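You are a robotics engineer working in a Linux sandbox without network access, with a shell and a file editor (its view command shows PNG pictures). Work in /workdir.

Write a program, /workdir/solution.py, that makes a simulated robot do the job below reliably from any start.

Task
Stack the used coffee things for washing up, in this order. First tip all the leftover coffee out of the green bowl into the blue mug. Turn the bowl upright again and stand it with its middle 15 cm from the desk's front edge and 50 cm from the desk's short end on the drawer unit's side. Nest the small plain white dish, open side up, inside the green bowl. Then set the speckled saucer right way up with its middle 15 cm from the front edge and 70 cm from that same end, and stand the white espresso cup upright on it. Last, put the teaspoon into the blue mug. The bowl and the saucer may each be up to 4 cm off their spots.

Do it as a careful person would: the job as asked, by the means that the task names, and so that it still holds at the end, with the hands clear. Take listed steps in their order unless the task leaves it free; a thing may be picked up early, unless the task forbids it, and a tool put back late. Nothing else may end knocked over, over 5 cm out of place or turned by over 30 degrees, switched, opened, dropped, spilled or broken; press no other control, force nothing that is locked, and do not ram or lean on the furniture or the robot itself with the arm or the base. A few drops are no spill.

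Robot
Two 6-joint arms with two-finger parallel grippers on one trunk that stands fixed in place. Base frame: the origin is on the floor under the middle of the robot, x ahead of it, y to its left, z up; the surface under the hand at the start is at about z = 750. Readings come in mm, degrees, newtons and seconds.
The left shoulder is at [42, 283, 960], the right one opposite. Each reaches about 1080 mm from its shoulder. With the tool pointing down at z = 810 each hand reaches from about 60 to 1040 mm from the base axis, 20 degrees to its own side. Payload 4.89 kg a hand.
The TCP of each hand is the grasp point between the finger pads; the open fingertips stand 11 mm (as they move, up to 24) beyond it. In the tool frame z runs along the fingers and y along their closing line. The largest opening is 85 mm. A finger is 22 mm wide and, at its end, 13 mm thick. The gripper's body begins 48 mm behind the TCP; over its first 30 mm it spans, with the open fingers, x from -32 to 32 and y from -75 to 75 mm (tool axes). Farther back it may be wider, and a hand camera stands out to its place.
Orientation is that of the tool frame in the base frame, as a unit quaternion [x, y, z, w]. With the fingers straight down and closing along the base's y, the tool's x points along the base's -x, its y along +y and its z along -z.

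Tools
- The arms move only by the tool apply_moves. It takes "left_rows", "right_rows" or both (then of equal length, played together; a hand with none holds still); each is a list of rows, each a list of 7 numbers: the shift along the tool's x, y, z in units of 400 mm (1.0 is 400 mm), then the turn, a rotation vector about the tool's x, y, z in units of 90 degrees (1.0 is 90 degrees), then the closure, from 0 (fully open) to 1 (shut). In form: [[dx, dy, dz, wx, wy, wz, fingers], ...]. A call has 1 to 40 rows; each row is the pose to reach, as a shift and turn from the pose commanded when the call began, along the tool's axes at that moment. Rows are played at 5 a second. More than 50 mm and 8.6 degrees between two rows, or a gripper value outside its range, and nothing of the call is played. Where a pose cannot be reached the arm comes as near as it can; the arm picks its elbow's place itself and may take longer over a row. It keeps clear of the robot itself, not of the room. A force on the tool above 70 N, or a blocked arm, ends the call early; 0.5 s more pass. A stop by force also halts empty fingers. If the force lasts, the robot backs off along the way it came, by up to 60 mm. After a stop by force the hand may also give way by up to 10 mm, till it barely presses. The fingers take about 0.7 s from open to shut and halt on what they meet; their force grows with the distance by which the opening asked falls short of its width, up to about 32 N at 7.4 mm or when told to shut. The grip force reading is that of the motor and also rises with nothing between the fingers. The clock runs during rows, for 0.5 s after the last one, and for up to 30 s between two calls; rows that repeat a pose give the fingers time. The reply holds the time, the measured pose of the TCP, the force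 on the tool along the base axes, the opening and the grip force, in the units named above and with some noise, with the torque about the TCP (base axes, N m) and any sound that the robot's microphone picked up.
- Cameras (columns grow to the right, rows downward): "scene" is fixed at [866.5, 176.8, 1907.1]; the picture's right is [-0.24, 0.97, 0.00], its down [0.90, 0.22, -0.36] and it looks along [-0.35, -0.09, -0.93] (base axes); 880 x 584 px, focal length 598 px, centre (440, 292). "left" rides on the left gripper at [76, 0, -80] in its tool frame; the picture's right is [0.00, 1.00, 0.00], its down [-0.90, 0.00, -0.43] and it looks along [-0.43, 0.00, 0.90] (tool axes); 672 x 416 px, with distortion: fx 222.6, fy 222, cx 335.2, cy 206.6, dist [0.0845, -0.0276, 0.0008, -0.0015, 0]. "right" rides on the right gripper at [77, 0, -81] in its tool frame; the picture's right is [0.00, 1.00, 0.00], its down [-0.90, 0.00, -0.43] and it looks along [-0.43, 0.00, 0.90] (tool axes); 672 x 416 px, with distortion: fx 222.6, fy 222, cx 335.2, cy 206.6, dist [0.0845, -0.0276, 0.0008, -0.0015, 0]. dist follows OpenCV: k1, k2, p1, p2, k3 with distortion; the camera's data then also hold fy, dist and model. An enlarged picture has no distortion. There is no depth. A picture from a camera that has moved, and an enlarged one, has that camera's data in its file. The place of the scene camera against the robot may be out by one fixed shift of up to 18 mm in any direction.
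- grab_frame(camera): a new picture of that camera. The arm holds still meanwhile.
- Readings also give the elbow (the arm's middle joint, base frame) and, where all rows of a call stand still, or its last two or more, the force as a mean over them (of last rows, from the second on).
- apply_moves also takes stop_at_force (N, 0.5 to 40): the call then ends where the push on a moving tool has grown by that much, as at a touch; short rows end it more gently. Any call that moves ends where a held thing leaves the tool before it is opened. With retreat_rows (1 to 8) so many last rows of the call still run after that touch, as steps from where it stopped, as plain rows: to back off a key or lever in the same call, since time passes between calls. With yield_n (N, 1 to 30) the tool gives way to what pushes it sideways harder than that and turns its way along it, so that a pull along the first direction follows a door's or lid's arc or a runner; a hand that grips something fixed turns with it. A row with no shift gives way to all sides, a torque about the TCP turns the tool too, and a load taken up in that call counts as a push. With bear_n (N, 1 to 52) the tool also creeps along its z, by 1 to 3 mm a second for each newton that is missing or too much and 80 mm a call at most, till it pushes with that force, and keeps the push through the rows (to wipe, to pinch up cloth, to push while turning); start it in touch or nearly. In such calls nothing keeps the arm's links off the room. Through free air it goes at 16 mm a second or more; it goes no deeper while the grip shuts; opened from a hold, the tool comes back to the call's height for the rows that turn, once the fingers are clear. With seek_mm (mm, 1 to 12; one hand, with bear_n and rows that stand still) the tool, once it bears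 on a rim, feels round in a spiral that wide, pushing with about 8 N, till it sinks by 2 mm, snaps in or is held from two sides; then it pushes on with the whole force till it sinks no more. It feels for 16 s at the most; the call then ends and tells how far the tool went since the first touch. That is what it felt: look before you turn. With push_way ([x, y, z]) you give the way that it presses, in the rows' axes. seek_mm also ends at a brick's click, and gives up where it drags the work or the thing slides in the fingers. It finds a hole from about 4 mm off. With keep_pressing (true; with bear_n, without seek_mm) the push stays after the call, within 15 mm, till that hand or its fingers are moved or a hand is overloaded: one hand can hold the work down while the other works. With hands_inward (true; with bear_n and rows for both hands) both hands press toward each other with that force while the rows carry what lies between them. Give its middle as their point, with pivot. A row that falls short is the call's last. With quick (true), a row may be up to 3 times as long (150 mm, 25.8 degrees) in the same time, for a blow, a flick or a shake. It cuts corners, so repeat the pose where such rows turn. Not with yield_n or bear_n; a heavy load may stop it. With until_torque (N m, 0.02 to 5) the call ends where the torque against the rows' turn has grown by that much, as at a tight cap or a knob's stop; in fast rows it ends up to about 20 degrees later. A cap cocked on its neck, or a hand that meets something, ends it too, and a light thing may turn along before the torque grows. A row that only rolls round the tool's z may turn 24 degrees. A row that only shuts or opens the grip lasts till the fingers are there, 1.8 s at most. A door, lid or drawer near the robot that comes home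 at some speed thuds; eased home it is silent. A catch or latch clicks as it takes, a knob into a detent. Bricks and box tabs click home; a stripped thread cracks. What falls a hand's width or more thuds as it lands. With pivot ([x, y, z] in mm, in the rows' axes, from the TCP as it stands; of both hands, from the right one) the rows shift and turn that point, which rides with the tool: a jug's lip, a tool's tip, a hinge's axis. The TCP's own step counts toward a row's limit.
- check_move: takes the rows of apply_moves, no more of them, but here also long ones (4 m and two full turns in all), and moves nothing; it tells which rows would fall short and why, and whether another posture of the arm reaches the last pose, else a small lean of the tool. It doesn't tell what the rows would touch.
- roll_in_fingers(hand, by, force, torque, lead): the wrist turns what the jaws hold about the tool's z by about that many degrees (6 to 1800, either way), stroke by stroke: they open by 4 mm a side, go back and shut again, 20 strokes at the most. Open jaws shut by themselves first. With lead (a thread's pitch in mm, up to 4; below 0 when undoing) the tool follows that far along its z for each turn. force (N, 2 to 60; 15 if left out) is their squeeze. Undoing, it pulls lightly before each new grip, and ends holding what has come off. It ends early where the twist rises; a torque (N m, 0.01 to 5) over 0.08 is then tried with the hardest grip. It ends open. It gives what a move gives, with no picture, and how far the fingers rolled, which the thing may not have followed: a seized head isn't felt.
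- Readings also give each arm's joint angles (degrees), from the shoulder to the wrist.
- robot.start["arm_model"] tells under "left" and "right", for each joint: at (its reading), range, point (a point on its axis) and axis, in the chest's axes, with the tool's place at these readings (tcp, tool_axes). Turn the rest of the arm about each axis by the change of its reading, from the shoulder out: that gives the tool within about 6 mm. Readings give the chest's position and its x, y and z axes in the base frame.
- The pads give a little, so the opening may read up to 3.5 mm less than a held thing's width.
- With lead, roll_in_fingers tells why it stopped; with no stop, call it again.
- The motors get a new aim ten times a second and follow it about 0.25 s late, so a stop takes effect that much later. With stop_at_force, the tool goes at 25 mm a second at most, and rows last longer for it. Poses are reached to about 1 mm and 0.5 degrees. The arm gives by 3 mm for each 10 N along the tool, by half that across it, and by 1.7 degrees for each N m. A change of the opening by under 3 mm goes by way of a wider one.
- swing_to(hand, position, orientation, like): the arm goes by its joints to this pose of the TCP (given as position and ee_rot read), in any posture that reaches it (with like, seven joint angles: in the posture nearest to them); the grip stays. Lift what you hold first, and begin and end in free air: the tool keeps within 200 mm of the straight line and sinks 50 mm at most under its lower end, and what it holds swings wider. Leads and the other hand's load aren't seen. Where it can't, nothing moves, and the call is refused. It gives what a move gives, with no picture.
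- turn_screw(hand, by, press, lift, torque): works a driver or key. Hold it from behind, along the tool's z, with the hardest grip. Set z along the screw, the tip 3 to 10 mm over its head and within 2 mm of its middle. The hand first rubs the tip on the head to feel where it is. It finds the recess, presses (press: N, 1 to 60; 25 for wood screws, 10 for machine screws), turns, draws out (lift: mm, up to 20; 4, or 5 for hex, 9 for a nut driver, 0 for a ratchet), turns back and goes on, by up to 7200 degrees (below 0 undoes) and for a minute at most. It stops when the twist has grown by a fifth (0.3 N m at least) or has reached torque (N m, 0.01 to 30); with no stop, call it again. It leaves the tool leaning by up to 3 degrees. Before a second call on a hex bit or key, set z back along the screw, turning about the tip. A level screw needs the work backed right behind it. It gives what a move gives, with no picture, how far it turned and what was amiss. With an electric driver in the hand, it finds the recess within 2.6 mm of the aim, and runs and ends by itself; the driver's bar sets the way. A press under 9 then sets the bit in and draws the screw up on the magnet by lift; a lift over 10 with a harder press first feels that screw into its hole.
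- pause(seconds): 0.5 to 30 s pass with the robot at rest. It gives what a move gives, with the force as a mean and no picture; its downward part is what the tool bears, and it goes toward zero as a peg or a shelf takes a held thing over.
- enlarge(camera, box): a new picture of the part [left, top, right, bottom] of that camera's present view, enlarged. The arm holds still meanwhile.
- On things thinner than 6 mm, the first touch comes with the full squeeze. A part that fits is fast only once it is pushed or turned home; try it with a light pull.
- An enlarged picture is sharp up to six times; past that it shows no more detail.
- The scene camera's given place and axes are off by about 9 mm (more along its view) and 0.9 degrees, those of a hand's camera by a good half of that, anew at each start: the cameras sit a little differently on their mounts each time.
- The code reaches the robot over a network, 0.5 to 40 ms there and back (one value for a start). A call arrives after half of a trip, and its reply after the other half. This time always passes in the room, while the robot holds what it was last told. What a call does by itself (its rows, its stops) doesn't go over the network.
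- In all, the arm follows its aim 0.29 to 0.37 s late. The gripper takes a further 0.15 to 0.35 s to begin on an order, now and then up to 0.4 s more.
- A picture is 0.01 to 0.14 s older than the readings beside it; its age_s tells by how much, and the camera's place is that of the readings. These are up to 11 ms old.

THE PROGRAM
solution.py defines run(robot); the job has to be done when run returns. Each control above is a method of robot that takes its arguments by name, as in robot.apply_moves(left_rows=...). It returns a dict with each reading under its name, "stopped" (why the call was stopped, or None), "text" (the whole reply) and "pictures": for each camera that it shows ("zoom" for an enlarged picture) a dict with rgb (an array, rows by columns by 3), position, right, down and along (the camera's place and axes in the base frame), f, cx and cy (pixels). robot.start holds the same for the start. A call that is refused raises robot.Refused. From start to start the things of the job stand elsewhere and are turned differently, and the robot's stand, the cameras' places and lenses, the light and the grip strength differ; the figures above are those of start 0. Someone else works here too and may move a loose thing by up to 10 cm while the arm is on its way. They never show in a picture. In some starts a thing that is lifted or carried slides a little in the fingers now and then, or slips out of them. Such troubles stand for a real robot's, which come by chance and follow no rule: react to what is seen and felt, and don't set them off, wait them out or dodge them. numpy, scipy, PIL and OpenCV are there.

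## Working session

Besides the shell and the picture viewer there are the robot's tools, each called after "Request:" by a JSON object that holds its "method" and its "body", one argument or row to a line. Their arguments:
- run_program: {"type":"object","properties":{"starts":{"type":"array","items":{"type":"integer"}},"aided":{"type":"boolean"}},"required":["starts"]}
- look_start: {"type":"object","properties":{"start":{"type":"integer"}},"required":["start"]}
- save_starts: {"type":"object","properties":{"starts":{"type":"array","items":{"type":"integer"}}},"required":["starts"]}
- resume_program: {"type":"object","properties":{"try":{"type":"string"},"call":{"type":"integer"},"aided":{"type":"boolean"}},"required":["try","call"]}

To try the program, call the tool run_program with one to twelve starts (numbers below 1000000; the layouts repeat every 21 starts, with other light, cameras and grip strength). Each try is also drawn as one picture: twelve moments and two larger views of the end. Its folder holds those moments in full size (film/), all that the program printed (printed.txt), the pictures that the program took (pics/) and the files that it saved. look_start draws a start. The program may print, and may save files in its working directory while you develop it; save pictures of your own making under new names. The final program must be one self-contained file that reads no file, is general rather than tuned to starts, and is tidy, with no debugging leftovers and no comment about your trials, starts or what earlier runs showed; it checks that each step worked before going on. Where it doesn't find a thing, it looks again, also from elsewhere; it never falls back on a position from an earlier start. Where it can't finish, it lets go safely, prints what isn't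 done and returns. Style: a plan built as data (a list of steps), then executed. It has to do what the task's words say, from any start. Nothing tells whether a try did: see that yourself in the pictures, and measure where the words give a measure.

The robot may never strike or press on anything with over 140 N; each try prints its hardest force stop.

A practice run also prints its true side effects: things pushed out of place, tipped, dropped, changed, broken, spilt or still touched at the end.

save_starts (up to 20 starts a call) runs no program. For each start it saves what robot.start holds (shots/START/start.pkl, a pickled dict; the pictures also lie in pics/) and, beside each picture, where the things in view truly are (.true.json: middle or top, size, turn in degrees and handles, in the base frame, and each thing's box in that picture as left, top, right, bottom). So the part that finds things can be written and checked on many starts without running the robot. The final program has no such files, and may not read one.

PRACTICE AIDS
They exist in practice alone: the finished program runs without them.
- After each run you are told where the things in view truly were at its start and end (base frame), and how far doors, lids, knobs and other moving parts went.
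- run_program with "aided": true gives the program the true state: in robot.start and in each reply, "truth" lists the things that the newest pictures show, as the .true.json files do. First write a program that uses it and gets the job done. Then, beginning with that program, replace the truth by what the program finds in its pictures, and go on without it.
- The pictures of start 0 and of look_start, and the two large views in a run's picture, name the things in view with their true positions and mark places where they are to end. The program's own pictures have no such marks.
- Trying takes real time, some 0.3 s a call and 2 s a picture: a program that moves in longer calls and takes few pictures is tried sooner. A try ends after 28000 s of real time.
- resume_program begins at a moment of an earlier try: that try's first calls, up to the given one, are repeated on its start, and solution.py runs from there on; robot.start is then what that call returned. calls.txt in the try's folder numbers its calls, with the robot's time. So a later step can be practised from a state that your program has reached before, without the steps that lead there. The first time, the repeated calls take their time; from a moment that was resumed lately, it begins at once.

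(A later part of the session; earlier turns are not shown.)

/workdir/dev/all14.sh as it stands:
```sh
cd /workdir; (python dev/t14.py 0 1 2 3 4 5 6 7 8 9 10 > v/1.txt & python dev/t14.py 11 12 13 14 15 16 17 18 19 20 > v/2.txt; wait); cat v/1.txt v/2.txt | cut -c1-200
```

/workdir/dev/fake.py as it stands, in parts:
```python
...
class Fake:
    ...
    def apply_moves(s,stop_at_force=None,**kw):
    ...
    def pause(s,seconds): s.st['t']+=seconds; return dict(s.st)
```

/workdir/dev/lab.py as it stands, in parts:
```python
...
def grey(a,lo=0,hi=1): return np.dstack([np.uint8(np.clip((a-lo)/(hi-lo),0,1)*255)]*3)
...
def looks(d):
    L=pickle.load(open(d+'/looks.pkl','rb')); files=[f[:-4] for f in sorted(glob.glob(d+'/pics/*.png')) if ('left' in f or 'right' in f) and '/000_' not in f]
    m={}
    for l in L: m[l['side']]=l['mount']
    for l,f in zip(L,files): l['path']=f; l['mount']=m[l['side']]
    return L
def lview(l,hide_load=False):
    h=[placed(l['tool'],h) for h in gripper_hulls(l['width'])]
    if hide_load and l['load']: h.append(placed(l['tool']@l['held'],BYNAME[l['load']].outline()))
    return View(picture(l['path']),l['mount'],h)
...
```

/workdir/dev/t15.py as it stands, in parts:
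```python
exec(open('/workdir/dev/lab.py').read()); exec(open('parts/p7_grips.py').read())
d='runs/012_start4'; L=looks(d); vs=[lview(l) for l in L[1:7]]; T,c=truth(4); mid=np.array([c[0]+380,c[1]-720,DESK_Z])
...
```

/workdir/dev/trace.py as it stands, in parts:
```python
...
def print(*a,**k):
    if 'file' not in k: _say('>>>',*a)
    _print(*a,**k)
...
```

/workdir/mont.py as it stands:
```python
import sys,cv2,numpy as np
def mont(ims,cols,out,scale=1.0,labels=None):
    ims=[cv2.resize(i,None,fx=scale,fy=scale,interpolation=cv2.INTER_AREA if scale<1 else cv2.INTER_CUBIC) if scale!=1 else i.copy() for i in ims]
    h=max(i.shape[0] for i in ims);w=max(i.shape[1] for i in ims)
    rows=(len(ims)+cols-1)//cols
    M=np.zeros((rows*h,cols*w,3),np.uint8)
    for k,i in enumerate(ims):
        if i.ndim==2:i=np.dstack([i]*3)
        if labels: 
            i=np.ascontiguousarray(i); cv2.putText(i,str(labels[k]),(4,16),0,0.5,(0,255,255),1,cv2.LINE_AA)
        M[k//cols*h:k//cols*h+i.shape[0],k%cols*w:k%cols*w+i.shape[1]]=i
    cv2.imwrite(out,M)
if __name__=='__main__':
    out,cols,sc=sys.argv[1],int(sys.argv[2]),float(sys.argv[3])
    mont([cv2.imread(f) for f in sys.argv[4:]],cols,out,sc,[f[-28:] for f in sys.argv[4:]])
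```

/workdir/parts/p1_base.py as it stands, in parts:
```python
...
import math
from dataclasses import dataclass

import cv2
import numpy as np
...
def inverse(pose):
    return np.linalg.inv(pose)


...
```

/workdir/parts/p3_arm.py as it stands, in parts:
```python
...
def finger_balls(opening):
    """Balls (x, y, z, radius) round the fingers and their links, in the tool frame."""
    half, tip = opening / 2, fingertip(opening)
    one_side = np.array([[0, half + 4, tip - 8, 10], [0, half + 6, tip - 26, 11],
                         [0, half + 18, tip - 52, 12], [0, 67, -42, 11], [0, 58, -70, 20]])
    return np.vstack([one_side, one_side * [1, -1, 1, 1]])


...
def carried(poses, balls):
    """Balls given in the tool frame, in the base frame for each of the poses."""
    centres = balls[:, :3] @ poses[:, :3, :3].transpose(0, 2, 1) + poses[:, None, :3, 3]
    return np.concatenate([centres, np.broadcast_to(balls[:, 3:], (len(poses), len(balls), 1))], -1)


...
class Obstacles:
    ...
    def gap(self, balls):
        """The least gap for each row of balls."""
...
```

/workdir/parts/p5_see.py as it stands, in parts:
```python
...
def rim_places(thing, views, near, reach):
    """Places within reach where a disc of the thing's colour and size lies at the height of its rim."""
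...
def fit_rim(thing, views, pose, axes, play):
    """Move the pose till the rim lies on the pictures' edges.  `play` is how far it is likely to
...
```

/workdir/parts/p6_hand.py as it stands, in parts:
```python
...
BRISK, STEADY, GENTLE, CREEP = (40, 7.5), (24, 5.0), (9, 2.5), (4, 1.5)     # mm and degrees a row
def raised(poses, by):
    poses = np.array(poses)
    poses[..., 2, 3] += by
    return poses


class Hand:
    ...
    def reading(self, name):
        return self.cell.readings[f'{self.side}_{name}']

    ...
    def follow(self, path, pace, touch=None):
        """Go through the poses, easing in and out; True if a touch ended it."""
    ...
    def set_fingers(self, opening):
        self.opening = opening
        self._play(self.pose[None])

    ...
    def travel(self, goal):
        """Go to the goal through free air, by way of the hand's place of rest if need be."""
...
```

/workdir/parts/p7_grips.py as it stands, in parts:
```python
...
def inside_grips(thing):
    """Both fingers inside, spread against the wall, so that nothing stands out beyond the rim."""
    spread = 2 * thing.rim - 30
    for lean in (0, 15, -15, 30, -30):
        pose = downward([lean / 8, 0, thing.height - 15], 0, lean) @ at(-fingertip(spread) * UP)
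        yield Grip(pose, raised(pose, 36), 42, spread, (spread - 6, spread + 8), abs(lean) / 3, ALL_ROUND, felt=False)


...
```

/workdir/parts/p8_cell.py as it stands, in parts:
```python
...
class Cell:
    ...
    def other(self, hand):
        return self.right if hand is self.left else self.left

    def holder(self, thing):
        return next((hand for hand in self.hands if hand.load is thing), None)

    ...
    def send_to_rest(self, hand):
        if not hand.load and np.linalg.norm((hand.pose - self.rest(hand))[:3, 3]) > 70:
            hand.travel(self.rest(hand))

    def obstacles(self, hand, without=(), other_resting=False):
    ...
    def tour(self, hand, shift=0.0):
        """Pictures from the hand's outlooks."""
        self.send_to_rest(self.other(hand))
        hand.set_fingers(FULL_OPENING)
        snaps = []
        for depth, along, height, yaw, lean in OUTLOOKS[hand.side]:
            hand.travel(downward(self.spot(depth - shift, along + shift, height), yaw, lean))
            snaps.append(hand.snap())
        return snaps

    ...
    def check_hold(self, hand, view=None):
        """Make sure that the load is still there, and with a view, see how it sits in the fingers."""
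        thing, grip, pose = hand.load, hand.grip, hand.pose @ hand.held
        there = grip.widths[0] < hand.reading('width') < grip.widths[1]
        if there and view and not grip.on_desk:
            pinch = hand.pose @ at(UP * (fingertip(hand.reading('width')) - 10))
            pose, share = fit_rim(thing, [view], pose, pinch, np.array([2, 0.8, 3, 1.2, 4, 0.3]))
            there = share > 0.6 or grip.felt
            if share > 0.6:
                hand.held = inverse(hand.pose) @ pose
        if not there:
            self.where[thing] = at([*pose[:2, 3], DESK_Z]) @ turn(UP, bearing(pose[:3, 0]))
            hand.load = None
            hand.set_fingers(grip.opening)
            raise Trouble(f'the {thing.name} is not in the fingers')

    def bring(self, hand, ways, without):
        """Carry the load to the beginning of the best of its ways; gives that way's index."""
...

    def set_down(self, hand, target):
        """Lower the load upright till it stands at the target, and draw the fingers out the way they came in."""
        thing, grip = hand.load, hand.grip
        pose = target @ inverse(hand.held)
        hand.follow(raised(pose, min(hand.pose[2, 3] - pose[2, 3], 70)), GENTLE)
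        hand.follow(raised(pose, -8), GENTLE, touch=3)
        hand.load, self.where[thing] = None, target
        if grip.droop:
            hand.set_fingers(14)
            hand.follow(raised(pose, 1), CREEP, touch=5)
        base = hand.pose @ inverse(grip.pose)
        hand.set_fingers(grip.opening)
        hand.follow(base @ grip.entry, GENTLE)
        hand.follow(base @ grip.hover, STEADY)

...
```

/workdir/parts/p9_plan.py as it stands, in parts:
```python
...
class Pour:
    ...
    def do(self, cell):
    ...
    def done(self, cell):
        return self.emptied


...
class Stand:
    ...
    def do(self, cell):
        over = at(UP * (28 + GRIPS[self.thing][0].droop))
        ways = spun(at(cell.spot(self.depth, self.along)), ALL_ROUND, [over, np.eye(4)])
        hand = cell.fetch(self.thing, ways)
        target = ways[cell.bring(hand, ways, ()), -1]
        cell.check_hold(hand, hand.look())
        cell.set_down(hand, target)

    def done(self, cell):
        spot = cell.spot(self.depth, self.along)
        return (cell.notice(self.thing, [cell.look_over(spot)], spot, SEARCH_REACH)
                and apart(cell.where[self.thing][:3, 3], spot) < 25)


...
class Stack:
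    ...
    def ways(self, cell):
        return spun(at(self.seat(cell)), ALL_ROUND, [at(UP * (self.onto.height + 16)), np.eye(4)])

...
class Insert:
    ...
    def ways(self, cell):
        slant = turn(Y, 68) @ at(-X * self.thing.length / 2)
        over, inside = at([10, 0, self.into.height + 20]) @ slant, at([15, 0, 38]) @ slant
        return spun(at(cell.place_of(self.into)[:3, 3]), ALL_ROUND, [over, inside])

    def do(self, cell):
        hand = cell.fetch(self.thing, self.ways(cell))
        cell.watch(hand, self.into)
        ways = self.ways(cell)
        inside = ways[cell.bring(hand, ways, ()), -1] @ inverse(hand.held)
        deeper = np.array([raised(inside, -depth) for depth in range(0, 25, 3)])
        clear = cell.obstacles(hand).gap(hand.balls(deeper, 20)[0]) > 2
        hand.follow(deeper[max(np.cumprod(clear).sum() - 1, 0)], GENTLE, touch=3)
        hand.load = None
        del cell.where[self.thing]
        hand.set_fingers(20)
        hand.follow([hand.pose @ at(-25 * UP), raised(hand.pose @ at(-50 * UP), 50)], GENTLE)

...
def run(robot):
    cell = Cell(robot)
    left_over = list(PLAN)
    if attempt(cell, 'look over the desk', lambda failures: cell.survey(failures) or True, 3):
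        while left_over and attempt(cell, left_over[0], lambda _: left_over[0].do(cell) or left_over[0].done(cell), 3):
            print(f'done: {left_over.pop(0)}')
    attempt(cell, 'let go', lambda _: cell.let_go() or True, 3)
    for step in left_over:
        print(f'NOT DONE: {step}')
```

```bash
cd /workdir; ls runs/016_start4/pics runs/016_start4/film| tail -22; python - <<'EOF'
exec(open('/workdir/dev/lab.py').read())
fs=sorted(glob.glob('runs/016_start4/pics/*.png'))[-2:]
ims=[cv2.imread(f) for f in fs]
ims=[cv2.resize(np.uint8(255*(i/255.)**0.6),(840,520)) for i in ims]
mont(ims,2,'v/a.png')
EOF
```

```text
runs/016_start4/film:
00_0s.png
01_12s.png
02_24s.png
03_49s.png
04_61s.png
05_74s.png
06_90s.png
07_106s.png
08_122s.png
09_136s.png
10_153s.png
11_162s.png

runs/016_start4/pics:
089_left.json
089_left.png
090_zoom.json
090_zoom.png
```

View /workdir/v/a.png

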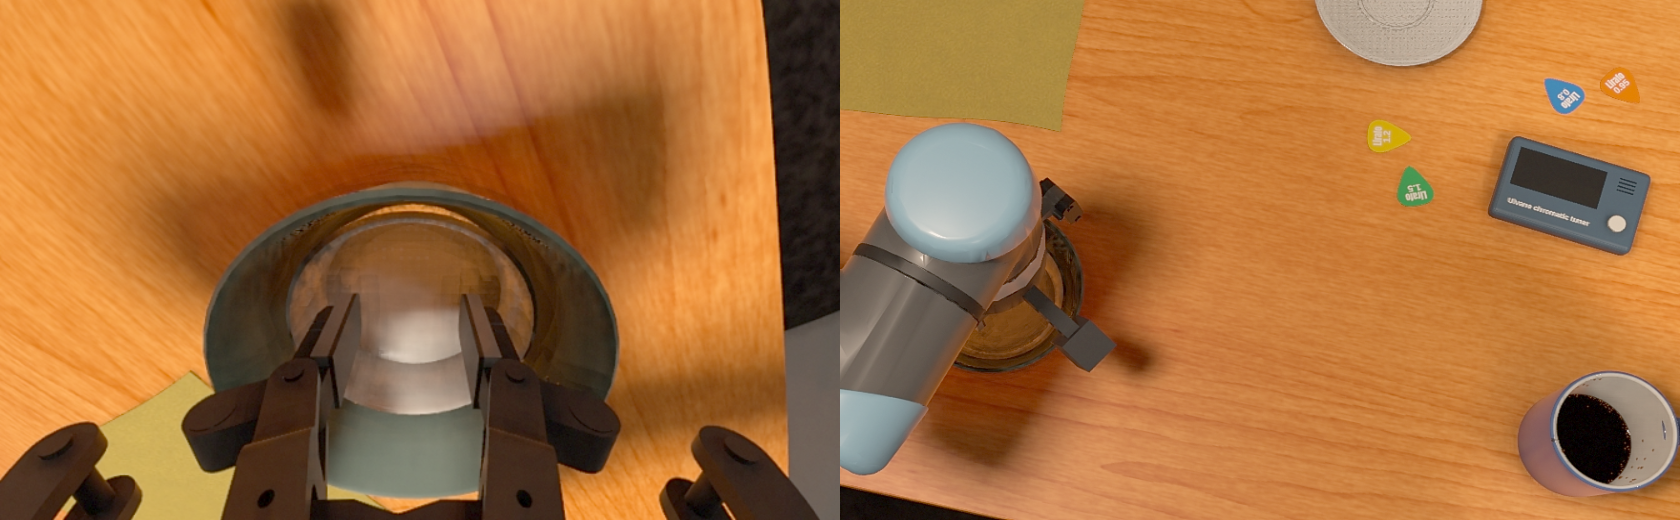

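```bash
cd /workdir; cat > dev/e8.py <<'EOF'
import numpy as np
from scipy.spatial.transform import Rotation as R
def run(robot):
    st=dict(robot.start); st.update(robot.pause(seconds=0.5))
    y=R.from_quat(st['left_ee_rot']).apply([0,1,0]); y[2]=0
    def mv(p,op,n=1,**k):
        Q=R.from_quat(st['left_ee_rot']); v=Q.inv().apply(np.array(p)-st['left_position'])/400
        r=robot.apply_moves(left_rows=[[*(v*(i+1)/n),0,0,0,1-op/85] for i in range(n)],**k); st.update(r)
        if k: print(op,round((np.array(r['left_position'])-[502,150,0])@y,1),r['left_position'][2],'w',r['left_width'],r['left_wrist_force'],(r['stopped'] or '')[:20])
    mv([502,150,850],5,3)
    for op,d in ((5,20),(5,26),(5,31),(5,35),(5,39),(5,43),(42,46),(42,54),(42,59),(42,63)):
        p=np.array([502,150,0])+y*(60+d); mv([*st['left_position'][:2],850],op,2); mv(p+[0,0,850],op,3); mv(p+[0,0,812],op,3); mv(p+[0,0,777],op,12,stop_at_force=2.5)
EOF
cp dev/e8.py solution.py
```

```text
(no output)
```

Request:
{"method": "resume_program", "body": {
  "try": "runs/015_start4",
  "call": 65
}}

```text
start 4: the program ran to its end; ended at 205 s after 42 calls; force stops 0; side effects: none; picture: runs/017_start4/film.png
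truly, at the start (base frame, mm): slop bowl middle [670.0, 55.0, 779.0], turned -90.0 degrees; mug middle [490.0, -270.0, 797.0], turned -75.0 degrees; side desk top top [550.0, 100.0, 750.0], turned -90.0 degrees; sugar dish middle [885.0, 210.0, 765.0], turned -90.0 degrees; saucer middle [795.0, -75.0, 758.0], turned -90.0 degrees; espresso cup middle [910.0, -150.0, 778.0], turned -130.0 degrees; teaspoon middle [916.0, 49.0, 757.0], turned 168.0 degrees
truly, at the end (base frame, mm): slop bowl middle [502.0, 150.0, 779.0], turned -72.0 degrees; mug middle [490.0, -270.0, 797.0], turned -75.0 degrees; side desk top top [550.0, 100.0, 750.0], turned -90.0 degrees; sugar dish middle [502.0, 148.0, 769.0], turned -60.0 degrees; saucer middle [795.0, -75.0, 758.0], turned -90.0 degrees; espresso cup middle [910.0, -150.0, 778.0], turned -130.0 degrees; teaspoon middle [916.0, 49.0, 757.0], turned 168.0 degrees; cleaning cloth middle [728.0, 243.0, 751.0]; top drawer unit drawer middle [623.0, 330.0, 503.0], slid to 0.0 (shut 0.0, open 455.0); pencil middle [730.0, 400.0, 754.0], turned 7.0 degrees; a tuning key middle [469.0, -649.0, 773.0], turned to -0.0 degrees (shut 0.0, open 540.0); e tuning key middle [458.0, -701.0, 773.0], turned to -0.0 degrees (shut 0.0, open 540.0); pick middle [651.0, -115.0, 751.0], turned 112.0 degrees; pick middle [685.0, -92.0, 751.0], turned 9.0 degrees; d tuning key middle [556.0, -638.0, 773.0], turned to 0.0 degrees (shut 0.0, open 540.0); g tuning key middle [569.0, -693.0, 773.0], turned to 0.0 degrees (shut 0.0, open 540.0)
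truly, parts that move: a tuning key turns from 0 (shut) to 540 (open) degrees: -0 at the start, -0 to -0 on the way, -0 at the end; top drawer unit drawer slides from 0 (shut) to 455 (open) mm: 0 at the start, 0 to 0 on the way, 0 at the end; e tuning key turns from 0 (shut) to 540 (open) degrees: -0 at the start, -0 to -0 on the way, -0 at the end; d tuning key turns from 0 (shut) to 540 (open) degrees: 0 at the start, 0 to 0 on the way, 0 at the end; g tuning key turns from 0 (shut) to 540 (open) degrees: 0 at the start, 0 to 0 on the way, 0 at the end
5 79.5 790.8 w 4.8 [-0.4, -0.4, 1.2] stopped in row 10 (l
5 85.3 790.0 w 4.8 [-0.2, 0.1, 0.6] stopped in row 10 (l
5 91.1 804.7 w 4.8 [-0.3, 0.0, 0.1] stopped in row 5 (le
5 94.9 804.8 w 4.8 [-0.9, 0.0, 1.5] stopped in row 5 (le
5 98.8 804.1 w 4.8 [-0.8, 0.2, 0.4] stopped in row 5 (le
5 103.3 777.0 w 4.8 [0.4, -0.3, 0.6] 
42 104.7 787.0 w 41.5 [-0.9, -0.4, 0.2] stopped in row 11 (l
42 114.2 794.9 w 41.9 [0.1, -0.1, 1.4] stopped in row 8 (le
42 118.7 792.4 w 41.5 [-0.5, -0.9, 0.8] stopped in row 9 (le
42 122.8 777.1 w 41.5 [0.1, -0.9, -0.3]
```

```bash
cd /workdir; cat > dev/ed.py <<'EOF'
def sub(p,old,new):
    p='/workdir/'+p; s=open(p).read(); assert s.count(old)>=1,(p,old); open(p,'w').write(s.replace(old,new))
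def between(p,a,b,new):
    p='/workdir/'+p; s=open(p).read(); i=s.index(a); j=s.index(b,i) if b else len(s); open(p,'w').write(s[:i]+new+s[j:])
P1,P2,P3,P4,P5,P6,P7,P8,P9=['parts/'+n for n in ('p1_base.py','p2_things.py','p3_arm.py','p4_view.py','p5_see.py','p6_hand.py','p7_grips.py','p8_cell.py','p9_plan.py')]
EOF
python - <<'EOF'
exec(open('/workdir/dev/ed.py').read())
sub(P3,"""                         [0, half + 18, tip - 52, 12], [0, 67, -42, 11], [0, 58, -70, 20]])""",
"""                         [0, half + 33, -8.5 - 0.3 * opening, 7], [0, half + 27, tip - 54, 13],
                         [0, 45 + opening / 5, -50, 13], [0, 58, -70, 20]])""")
sub(P7,"thing.height - 15], 0, lean)","thing.height - 13], 0, lean)")
sub(P7,"raised(pose, 36), 42, spread","raised(pose, 36), spread - 19, spread")
between(P8,'    def set_down','        hand.load, self.where[thing] = None','''    def lower(self, hand, pose, deeper):
        """Go down to the tool pose and that much deeper, but only till the load touches
        or the fingers are about to."""
        poses = np.array([raised(pose, height) for height in np.arange(24, -deeper - 1, -1)])
        balls = carried(poses, np.vstack([finger_balls(hand.reading('width')), finger_balls(hand.grip.opening)]))
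        clear = self.obstacles(hand).gap(balls) > 1.5
        hand.follow(raised(pose, min(hand.pose[2, 3] - pose[2, 3], 40 + hand.grip.droop)), GENTLE)
        hand.follow(poses[max(np.cumprod(clear).sum() - 1, 0)], GENTLE, touch=3)

    def set_down(self, hand, target):
        """Stand the load upright at the target, and draw the fingers out the way they came in."""
        thing, grip = hand.load, hand.grip
        pose = target @ inverse(hand.held)
        self.lower(hand, pose, 8)
''')
between(P9,"        inside = ways[cell.bring(hand, ways, ()), -1] @ inverse(hand.held)","        hand.load = None\n        del","""        cell.lower(hand, ways[cell.bring(hand, ways, ()), -1] @ inverse(hand.held), 24)
""")
sub(P9,"        hand.set_fingers(20)\n","        hand.set_fingers(hand.grip.opening)\n")
sub(P9,"""def run(robot):""",'''def carry_out(cell, step, failures):
    """True once the step is seen to be done; a try that was cut short may have got that far."""
    if failures and not cell.holder(step.thing) and step.done(cell):
        return True
    step.do(cell)
    return step.done(cell)


def run(robot):''')
sub(P9,"lambda _: left_over[0].do(cell) or left_over[0].done(cell), 3)","partial(carry_out, cell, left_over[0]), 3)")
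sub(P1,"from dataclasses import dataclass\n","from dataclasses import dataclass\nfrom functools import partial\n")
sub(P8,"        self.send_to_rest(self.other(hand))\n        hand.travel(ways[index, 0] @ inverse(hand.held))","        self.send_to_rest(self.other(hand))\n        hand.travel(ways[index, 0] @ inverse(hand.held))")
EOF
./build.sh trace; sh dev/all14.sh
```

```text
0 172s 77calls cpu 6 bowl:r0/165 dish:l1/135 saucer:l1/195 cup:r2/0 teaspoon:r0/0
1 171s 77calls cpu 4 bowl:r3/60 dish:l1/135 saucer:l1/195 cup:r1/180 teaspoon:r19/0
2 170s 77calls cpu 4 bowl:r3/120 dish:l1/135 saucer:r0/270 cup:r1/225 teaspoon:r18/0
3 171s 77calls cpu 5 bowl:r3/45 dish:l1/165 saucer:l0/285 cup:r1/180 teaspoon:r0/0
4 173s 77calls cpu 5 bowl:r0/345 dish:l1/120 saucer:l1/195 cup:r1/180 teaspoon:r24/0
5 180s 78calls cpu 6 bowl:r0/75 dish:l1/135 saucer:l0/285 cup:r1/180 teaspoon:l15/0
6 174s 77calls cpu 6 bowl:r3/330 dish:l3/165 saucer:l0/285 cup:r0/180 teaspoon:r0/0
7 178s 78calls cpu 5 bowl:r0/75 dish:l2/330 saucer:l0/285 cup:r1/0 teaspoon:l13/0
8 179s 78calls cpu 5 bowl:r3/330 dish:l2/330 saucer:l0/285 cup:r1/180 teaspoon:l13/0
9 177s 78calls cpu 7 bowl:r0/345 dish:l1/120 saucer:l0/285 cup:r1/135 teaspoon:l13/0
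10 169s 77calls cpu 6 bowl:r0/345 dish:l1/120 saucer:l1/195 cup:r1/180 teaspoon:r1/0
11 174s 77calls cpu 4 bowl:r3/330 dish:l1/135 saucer:r0/285 cup:r2/0 teaspoon:r0/0
12 179s 79calls cpu 5 bowl:r3/60 dish:l1/120 saucer:l1/195 cup:r1/180 teaspoon:l0/0
13 170s 77calls cpu 5 bowl:r0/270 dish:l1/135 saucer:l1/195 cup:r0/180 teaspoon:r18/0
14 173s 77calls cpu 4 bowl:r3/330 dish:l1/120 saucer:l0/285 cup:r1/180 teaspoon:r24/0
15 177s 78calls cpu 5 bowl:r3/330 dish:l1/135 saucer:l1/195 cup:r1/180 teaspoon:l0/0
16 180s 78calls cpu 6 bowl:r3/30 dish:l1/135 saucer:l1/195 cup:r0/180 teaspoon:l15/0
17 172s 77calls cpu 5 bowl:r3/315 dish:l3/15 saucer:l0/285 cup:r1/135 teaspoon:r1/0
18 173s 77calls cpu 6 bowl:r3/45 dish:l3/240 saucer:l0/285 cup:r1/180 teaspoon:r1/0
19 179s 79calls cpu 5 bowl:r0/30 dish:l1/135 saucer:l0/285 cup:r1/180 teaspoon:l15/0
20 170s 77calls cpu 6 bowl:r0/345 dish:l1/120 saucer:l0/285 cup:r1/180 teaspoon:r1/0
```

Request:
{"method": "run_program", "body": {
  "starts": [4],
  "aided": true
}}

```text
start 4: the program ran to its end; ended at 257 s after 131 calls; force stops 0; side effects: cup was pushed out of place; picture: runs/018_start4/film.png
truly, at the start (base frame, mm): slop bowl middle [670.0, 55.0, 779.0], turned -90.0 degrees; mug middle [490.0, -270.0, 797.0], turned -75.0 degrees; side desk top top [550.0, 100.0, 750.0], turned -90.0 degrees; sugar dish middle [885.0, 210.0, 765.0], turned -90.0 degrees; saucer middle [795.0, -75.0, 758.0], turned -90.0 degrees; espresso cup middle [910.0, -150.0, 778.0], turned -130.0 degrees; teaspoon middle [916.0, 49.0, 757.0], turned 168.0 degrees
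truly, at the end (base frame, mm): slop bowl middle [500.0, 151.0, 779.0], turned -72.0 degrees; mug middle [490.0, -270.0, 797.0], turned -74.0 degrees; side desk top top [550.0, 100.0, 750.0], turned -90.0 degrees; sugar dish middle [498.0, 149.0, 769.0], turned -60.0 degrees; saucer middle [502.0, -50.0, 758.0], turned -45.0 degrees; espresso cup middle [910.0, -150.0, 778.0], turned -130.0 degrees; teaspoon middle [467.0, -248.0, 820.0], turned -18.0 degrees; a tuning key middle [469.0, -649.0, 773.0], turned to -0.0 degrees (shut 0.0, open 540.0); e tuning key middle [458.0, -701.0, 773.0], turned to -0.0 degrees (shut 0.0, open 540.0); d tuning key middle [556.0, -638.0, 773.0], turned to 0.0 degrees (shut 0.0, open 540.0); g tuning key middle [569.0, -693.0, 773.0], turned to 0.0 degrees (shut 0.0, open 540.0)
truly, parts that move: tuner power button slides from 0 (shut) to 2 (open) mm: -0 at the start, -0 to -0 on the way, -0 at the end; bass c piano key slides from 0 (shut) to 6 (open) mm: -0 at the start, -0 to -0 on the way, -0 at the end; bass d piano key slides from 0 (shut) to 6 (open) mm: -0 at the start, -0 to -0 on the way, -0 at the end; bass e piano key slides from 0 (shut) to 6 (open) mm: -0 at the start, -0 to -0 on the way, -0 at the end; bass f piano key slides from 0 (shut) to 6 (open) mm: -0 at the start, -0 to -0 on the way, -0 at the end; bass c sharp piano key slides from 0 (shut) to 6 (open) mm: -0 at the start, -0 to -0 on the way, -0 at the end; a tuning key turns from 0 (shut) to 540 (open) degrees: -0 at the start, -0 to -0 on the way, -0 at the end; d tuning key turns from 0 (shut) to 540 (open) degrees: 0 at the start, 0 to 0 on the way, 0 at the end
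done: tip the coffee out of the green bowl into the blue mug
done: stand the green bowl 15 cm from the front edge and 50 cm from the end
stand the white dish in the green bowl: the check shows that it is not done
stand the white dish in the green bowl: the fingers met something on their way to the white dish
done: stand the white dish in the green bowl
done: stand the saucer 15 cm from the front edge and 70 cm from the end
done: stand the espresso cup in the saucer
done: put the teaspoon into the blue mug
```

```bash
cd /workdir; grep -E "find (esp|dark)" runs/018_start4/trace.txt; awk '$1>118' runs/018_start4/trace.txt | cut -c1-150
```

```text
  27.4 find espresso cup look 6 1.0s ([919.9, -141.9, 750.0], -130) err [2.2, -1.1] yaw 0 tilt 0
  27.4 find dark cup look 6 1.0s ([924.8, -47.4, 750.0], -160) 
 189.6 find espresso cup look 26 0.1s ([924.5, -46.5, 750.0], -95) err [6.8, 94.3] yaw 35 tilt 0
 191.6 find espresso cup look 27 0.1s ([924.9, -45.9, 750.0], -95) err [7.2, 94.9] yaw 35 tilt 0
 216.5 find espresso cup look 31 0.1s ([499.2, -50.6, 755.0], 0) err [-2.8, -0.6] yaw 95 tilt 0
 121.7     l apply 19 [518.0, 190.0, 932.0] w 65.3 ff 0.1 F [0.4, -0.3, -1.4] 
 121.7 find green bowl look 16 0.1s ([499.9, 149.5, 750.0], -60) err [-0.1, -1.5] yaw 12 tilt 0
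 123.9     l apply 6 [498.0, 148.0, 864.0] w 65.3 ff 0.1 F [-0.3, -0.1, -0.7] 
 123.9 hold white dish look 17 off [-1.3, -0.8, 0.3] tilt 1.0 err [0.4, -0.5, -0.9] tilt 0.7 true 1
 125.8     l apply 6 [498.0, 148.0, 830.0] w 65.3 ff 0.0 F [0.1, -0.8, -1.0] 
 128.0     l apply 6 [498.0, 148.0, 796.0] w 65.3 ff 0.1 F [0.1, -0.2, -0.3] 
 129.7     l apply 1 [498.0, 148.0, 796.0] w 45.4 ff 0.0 F [0.4, 0.0, -0.2] 
 131.6     l apply 6 [498.0, 148.0, 832.0] w 45.4 ff 0.1 F [-0.3, 0.5, 0.0] 
 133.4     l apply 6 [491.0, 135.0, 911.0] w 45.4 ff 0.2 F [0.6, -0.1, 0.3] 
 135.0     l apply 4 [490.0, 132.0, 954.0] w 45.4 ff 0.1 F [-0.7, 0.2, 1.2] 
 135.0 find white dish look 18 0.1s None 
 135.0 >>> stand the white dish in the green bowl: the check shows that it is not done
 136.1     l apply 1 [490.0, 132.0, 955.0] w 45.4 ff 0.1 F [-0.4, 0.7, 0.6] 
 136.1 find white dish look 19 0.1s None 
 136.1 grip white dish left # 0 spin 0.0 0.3s
 138.2     l apply 4 [500.0, 150.0, 907.0] w 45.4 ff 0.0 F [-0.6, -0.3, 0.3] 
 138.2 find white dish look 20 0.1s ([498.6, 147.0, 755.0], 60) err [0.6, -2.0] yaw 120 tilt 0
 140.2     l apply 6 [499.0, 147.0, 826.0] w 45.4 ff 0.0 F [-1.0, 0.2, 0.7] 
 142.6     l apply 6 [499.0, 147.0, 794.0] w 45.8 ff 0.5 F [-0.2, 0.1, 0.4] stopped in row 6 (left hand): the force on the tool changed by as much as 
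 142.6 >>> stand the white dish in the green bowl: the fingers met something on their way to the white dish
 147.2     l apply 12 [498.0, 147.0, 879.0] w 45.8 ff 0.0 F [0.3, -0.2, -0.1] 
 148.7     l apply 4 [491.0, 132.0, 954.0] w 45.8 ff 0.2 F [-0.3, -0.5, -0.3] 
 148.7 find white dish look 21 0.1s ([498.2, 146.7, 755.0], 60) err [0.2, -2.3] yaw 120 tilt 0
 148.7 >>> done: stand the white dish in the green bowl
 148.7 grip saucer left # 1 spin 105.0 0.1s
 151.9     l apply 11 [766.0, 30.0, 862.0] w 39.6 ff 0.0 F [-0.1, -1.0, 0.3] 
 151.9 find saucer look 22 0.1s ([794.6, -77.0, 750.0], 0) err [-0.4, -2.0] yaw 90 tilt 0
 154.0     l apply 6 [776.0, -8.0, 798.0] w 39.6 ff 0.3 F [-0.5, 0.5, -0.5] 
 155.8     l apply 7 [775.0, -7.0, 787.0] w 39.6 ff 0.0 F [0.3, 0.0, 0.8] stopped in row 7 (left hand): the force on the tool changed by as much as wa
 158.0     l apply 8 [781.0, -24.0, 790.0] w 40.0 ff 0.8 F [-0.2, 0.1, -0.7] 
 159.5     l apply 1 [781.0, -24.0, 790.0] w 2.6 ff 17.9 F [0.5, -0.4, 1.1] 
 161.9     l apply 9 [781.0, -25.0, 844.0] w 1.5 ff 18.2 F [0.7, 0.3, -1.2] 
 166.3     l apply 17 [444.0, -18.0, 846.0] w 1.5 ff 17.4 F [-0.5, -0.7, -0.9] 
 167.2     l apply 1 [444.0, -18.0, 846.0] w 1.5 ff 17.7 F [0.2, 0.2, -1.6] 
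 170.4     l apply 10 [443.0, -18.0, 795.0] w 1.5 ff 18.1 F [0.1, -1.0, 0.6] stopped in row 10 (left hand): the force on the tool changed by as much a
 171.6     l apply 1 [444.0, -18.0, 794.0] w 14.0 ff 0.4 F [0.3, -0.8, -0.5] 
 172.5     l apply 1 [444.0, -18.0, 790.0] w 14.0 ff 0.3 F [0.1, -0.4, 0.7] 
 173.7     l apply 1 [444.0, -18.0, 790.0] w 40.1 ff 0.0 F [0.5, -0.8, 0.1] 
 175.4     l apply 5 [428.0, -8.0, 800.0] w 40.1 ff 0.0 F [0.1, -0.3, -0.5] 
 177.2     l apply 6 [397.0, 10.0, 864.0] w 40.1 ff 0.0 F [-0.5, 0.6, -0.3] 
 180.8     l apply 14 [479.0, -45.0, 950.0] w 40.1 ff 0.1 F [-0.2, -0.1, -1.0] 
 180.8 find saucer look 25 0.1s ([501.6, -51.6, 750.0], 150) err [-0.4, -1.6] yaw -165 tilt 0
 180.8 >>> done: stand the saucer 15 cm from the front edge and 70 cm from the end
 180.8 grip espresso cup right # 1 spin 180 0.1s
 184.5     l apply 13 [390.0, 350.0, 1101.0] w 40.1 ff 0.0 F [-0.7, 0.1, -0.1] 
 189.6     r apply 21 [903.0, -162.0, 911.0] w 80.2 ff 0.1 F [0.1, -0.6, -0.5] 
 189.6 find espresso cup look 26 0.1s ([924.5, -46.5, 750.0], -95) err [6.8, 94.3] yaw 35 tilt 0
 189.6 grip espresso cup right # 1 spin 135 0.1s
 191.6     r apply 5 [903.0, -66.0, 912.0] w 80.2 ff 0.1 F [-0.1, 0.3, 1.0] 
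 191.6 find espresso cup look 27 0.1s ([924.9, -45.9, 750.0], -95) err [7.2, 94.9] yaw 35 tilt 0
 193.6     r apply 6 [916.0, -54.0, 833.0] w 80.2 ff 0.0 F [0.3, -0.4, -0.1] 
 196.1     r apply 7 [925.0, -45.0, 794.0] w 80.2 ff 0.2 F [0.1, 0.2, -0.4] 
 198.0     r apply 1 [925.0, -45.0, 794.0] w 60.7 ff 24.1 F [0.2, 0.2, 1.9] 
 199.6     r apply 5 [925.0, -45.0, 818.0] w 60.7 ff 24.3 F [0.3, 0.6, 0.2] 
 199.6 hold espresso cup look 28 off [-0.0, -0.2, 0.8] tilt 0.5 err [7.8, 95.7, 25.5] tilt 0.5 true 0
 205.1     r apply 22 [491.0, -17.0, 898.0] w 60.7 ff 24.2 F [-0.3, 0.2, -1.3] 
 205.1 find saucer look 29 0.1s ([501.0, -50.4, 750.0], 150) err [-1.0, -0.4] yaw -165 tilt 0
 207.2     r apply 6 [501.0, -50.0, 828.0] w 60.7 ff 23.6 F [-0.1, 0.7, -1.0] 
 207.2 hold espresso cup look 30 off [0.6, 0.5, 0.3] tilt 1.5 err [-0.2, -0.7, 1.4] tilt 2.2 true 1
 208.2     r apply 1 [501.0, -50.0, 829.0] w 60.7 ff 24.0 F [-0.4, -0.1, -0.6] 
 210.4     r apply 7 [502.0, -50.0, 799.0] w 60.7 ff 23.8 F [0.9, -1.4, 0.9] stopped in row 7 (right hand): the force on the tool changed by as much a
 211.7     r apply 1 [502.0, -50.0, 799.0] w 80.2 ff 0.1 F [0.0, -0.1, 0.2] 
 213.7     r apply 7 [504.0, -62.0, 839.0] w 80.2 ff 0.2 F [-0.1, 0.3, -0.1] 
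 215.6     r apply 6 [508.0, -74.0, 918.0] w 80.2 ff 0.0 F [-0.4, 0.0, 0.0] 
 216.5     r apply 1 [505.0, -70.0, 955.0] w 80.2 ff 0.1 F [0.1, -0.6, -0.3] 
 216.5 find espresso cup look 31 0.1s ([499.2, -50.6, 755.0], 0) err [-2.8, -0.6] yaw 95 tilt 0
 216.5 >>> done: stand the espresso cup in the saucer
 216.5 grip teaspoon right # 24 spin 0.0 0.5s
 220.6     r apply 13 [900.0, 52.0, 864.0] w 23.9 ff 0.0 F [-0.5, -0.9, 0.2] 
 220.6 find teaspoon look 32 0.7s ([916.2, 49.2, 750.0], 168) err [0.2, 0.2] yaw 0 tilt 0
 223.2     r apply 6 [922.0, 48.0, 791.0] w 23.9 ff 0.0 F [0.9, 0.1, -0.2] 
 225.1     r apply 8 [922.0, 48.0, 776.0] w 23.9 ff 0.0 F [0.3, -0.1, 0.8] stopped in row 7 (right hand): the force on the tool changed by as much as 
 226.0     r apply 1 [922.0, 48.0, 778.0] w 23.9 ff 0.1 F [0.3, 0.6, -0.3] 
 227.2     r apply 1 [922.0, 48.0, 778.0] w 7.0 ff 23.3 F [0.0, 0.4, 0.2] 
 228.9     r apply 5 [922.0, 48.0, 803.0] w 7.0 ff 23.8 F [0.1, 0.3, 0.0] 
 234.6     r apply 24 [447.0, -102.0, 964.0] w 7.0 ff 23.5 F [-0.1, 0.0, -0.6] 
 234.6 find blue mug look 34 0.1s ([483.9, -253.5, 750.0], -75) err [-1.2, -1.9] yaw 0 tilt 0
 241.6     r apply 30 [492.0, -255.0, 946.0] w 7.0 ff 23.7 F [0.1, -0.1, -0.2] 
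 243.7     r apply 7 [495.0, -257.0, 909.0] w 7.0 ff 23.3 F [0.0, 0.8, -1.0] 
 246.3     r apply 8 [496.0, -257.0, 869.0] w 7.0 ff 23.8 F [0.3, 1.1, 2.7] stopped in row 7 (right hand): the force on the tool changed by as much as
 247.6     r apply 1 [496.0, -257.0, 869.0] w 23.9 ff 0.0 F [-0.6, -0.6, -0.7] 
 250.5     r apply 11 [545.0, -269.0, 912.0] w 23.9 ff 0.0 F [0.3, 0.1, 1.2] 
 254.4     r apply 16 [465.0, -259.0, 1000.0] w 23.9 ff 0.0 F [0.3, -0.3, 0.7] 
 254.4 >>> done: put the teaspoon into the blue mug
 257.4     r apply 11 [331.0, -562.0, 1118.0] w 23.9 ff 0.1 F [0.9, -0.5, 0.0] 
```

View /workdir/runs/018_start4/film.png

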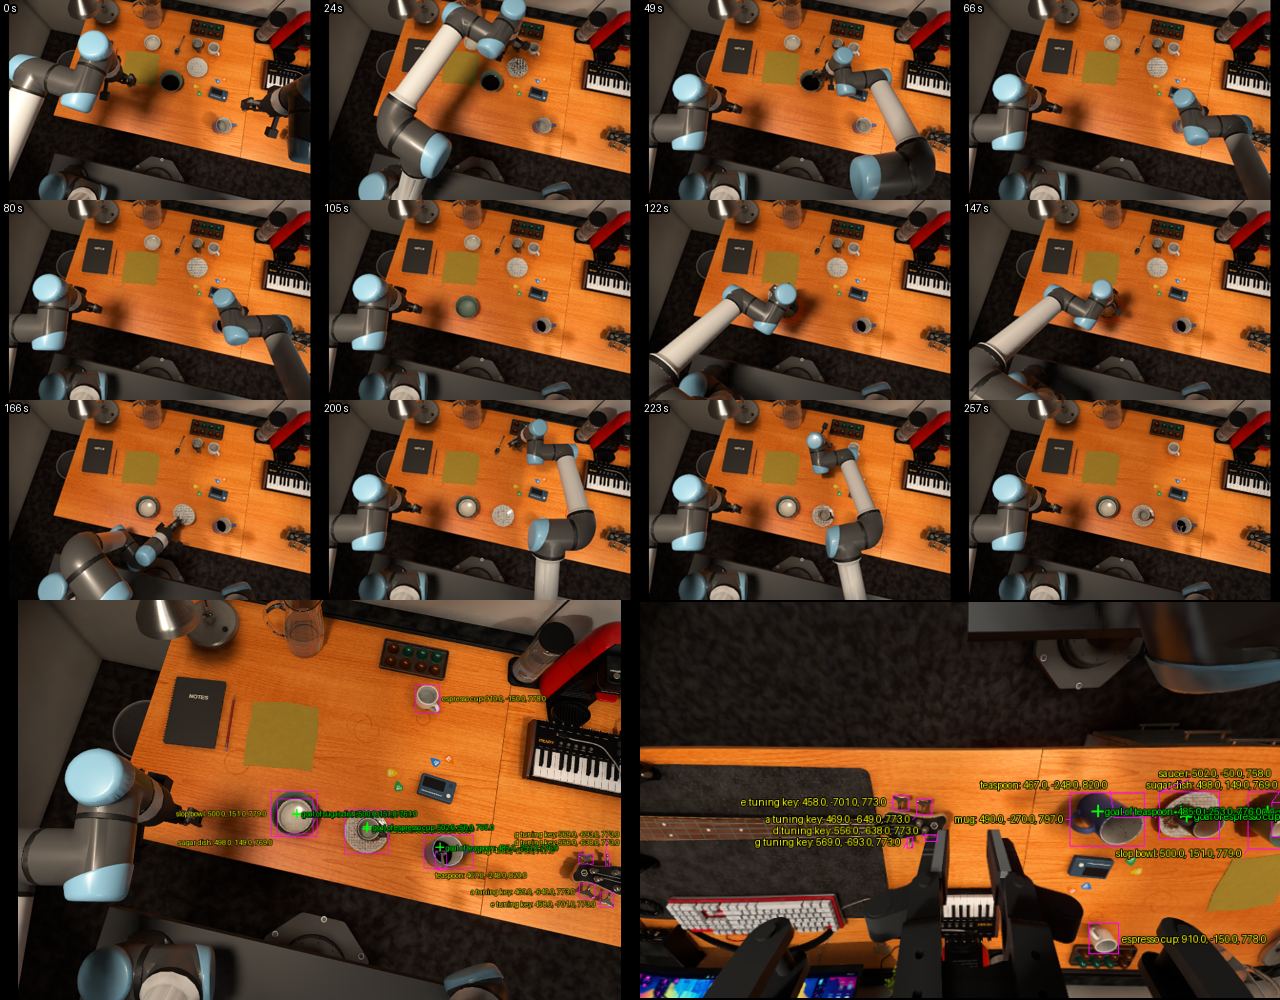

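```bash
cd /workdir; python - <<'EOF'
exec(open('/workdir/dev/lab.py').read())
L=looks('runs/018_start4')
ims=[cv2.imread(L[i]['path']+'.png') for i in (18,26,31,35,34,23)]
ims+=[grey(lview(L[i]).shades['white']) for i in (18,26,31)]
mont(ims,3,'v/a.png',0.75)
for i in (18,19,21):
    v=lview(L[i]); n=L[i]['where']['white dish'][:3,3]
    print([(p.round(),round(float(s),2),round(fit_rim(DISH,[v],at(p),at(p),np.array([3,3,0,0,0,0]))[1],2)) for p,s in rim_places(DISH,[v],n,40)])
EOF
```

```text
[(array([498., 146., 755.]), 0.3, np.float64(1.0)), (array([402.,  52., 755.]), 0.0, np.float64(0.29)), (array([402., 100., 755.]), -0.0, np.float64(0.36))]
[(array([526., 146., 755.]), 0.31, np.float64(0.5)), (array([494., 182., 755.]), 0.15, np.float64(0.43)), (array([478., 136., 755.]), 0.07, np.float64(0.69))]
[(array([499., 147., 755.]), 0.37, np.float64(1.0)), (array([401.,  49., 755.]), 0.0, np.float64(0.47)), (array([401.,  97., 755.]), -0.0, np.float64(0.33))]
```

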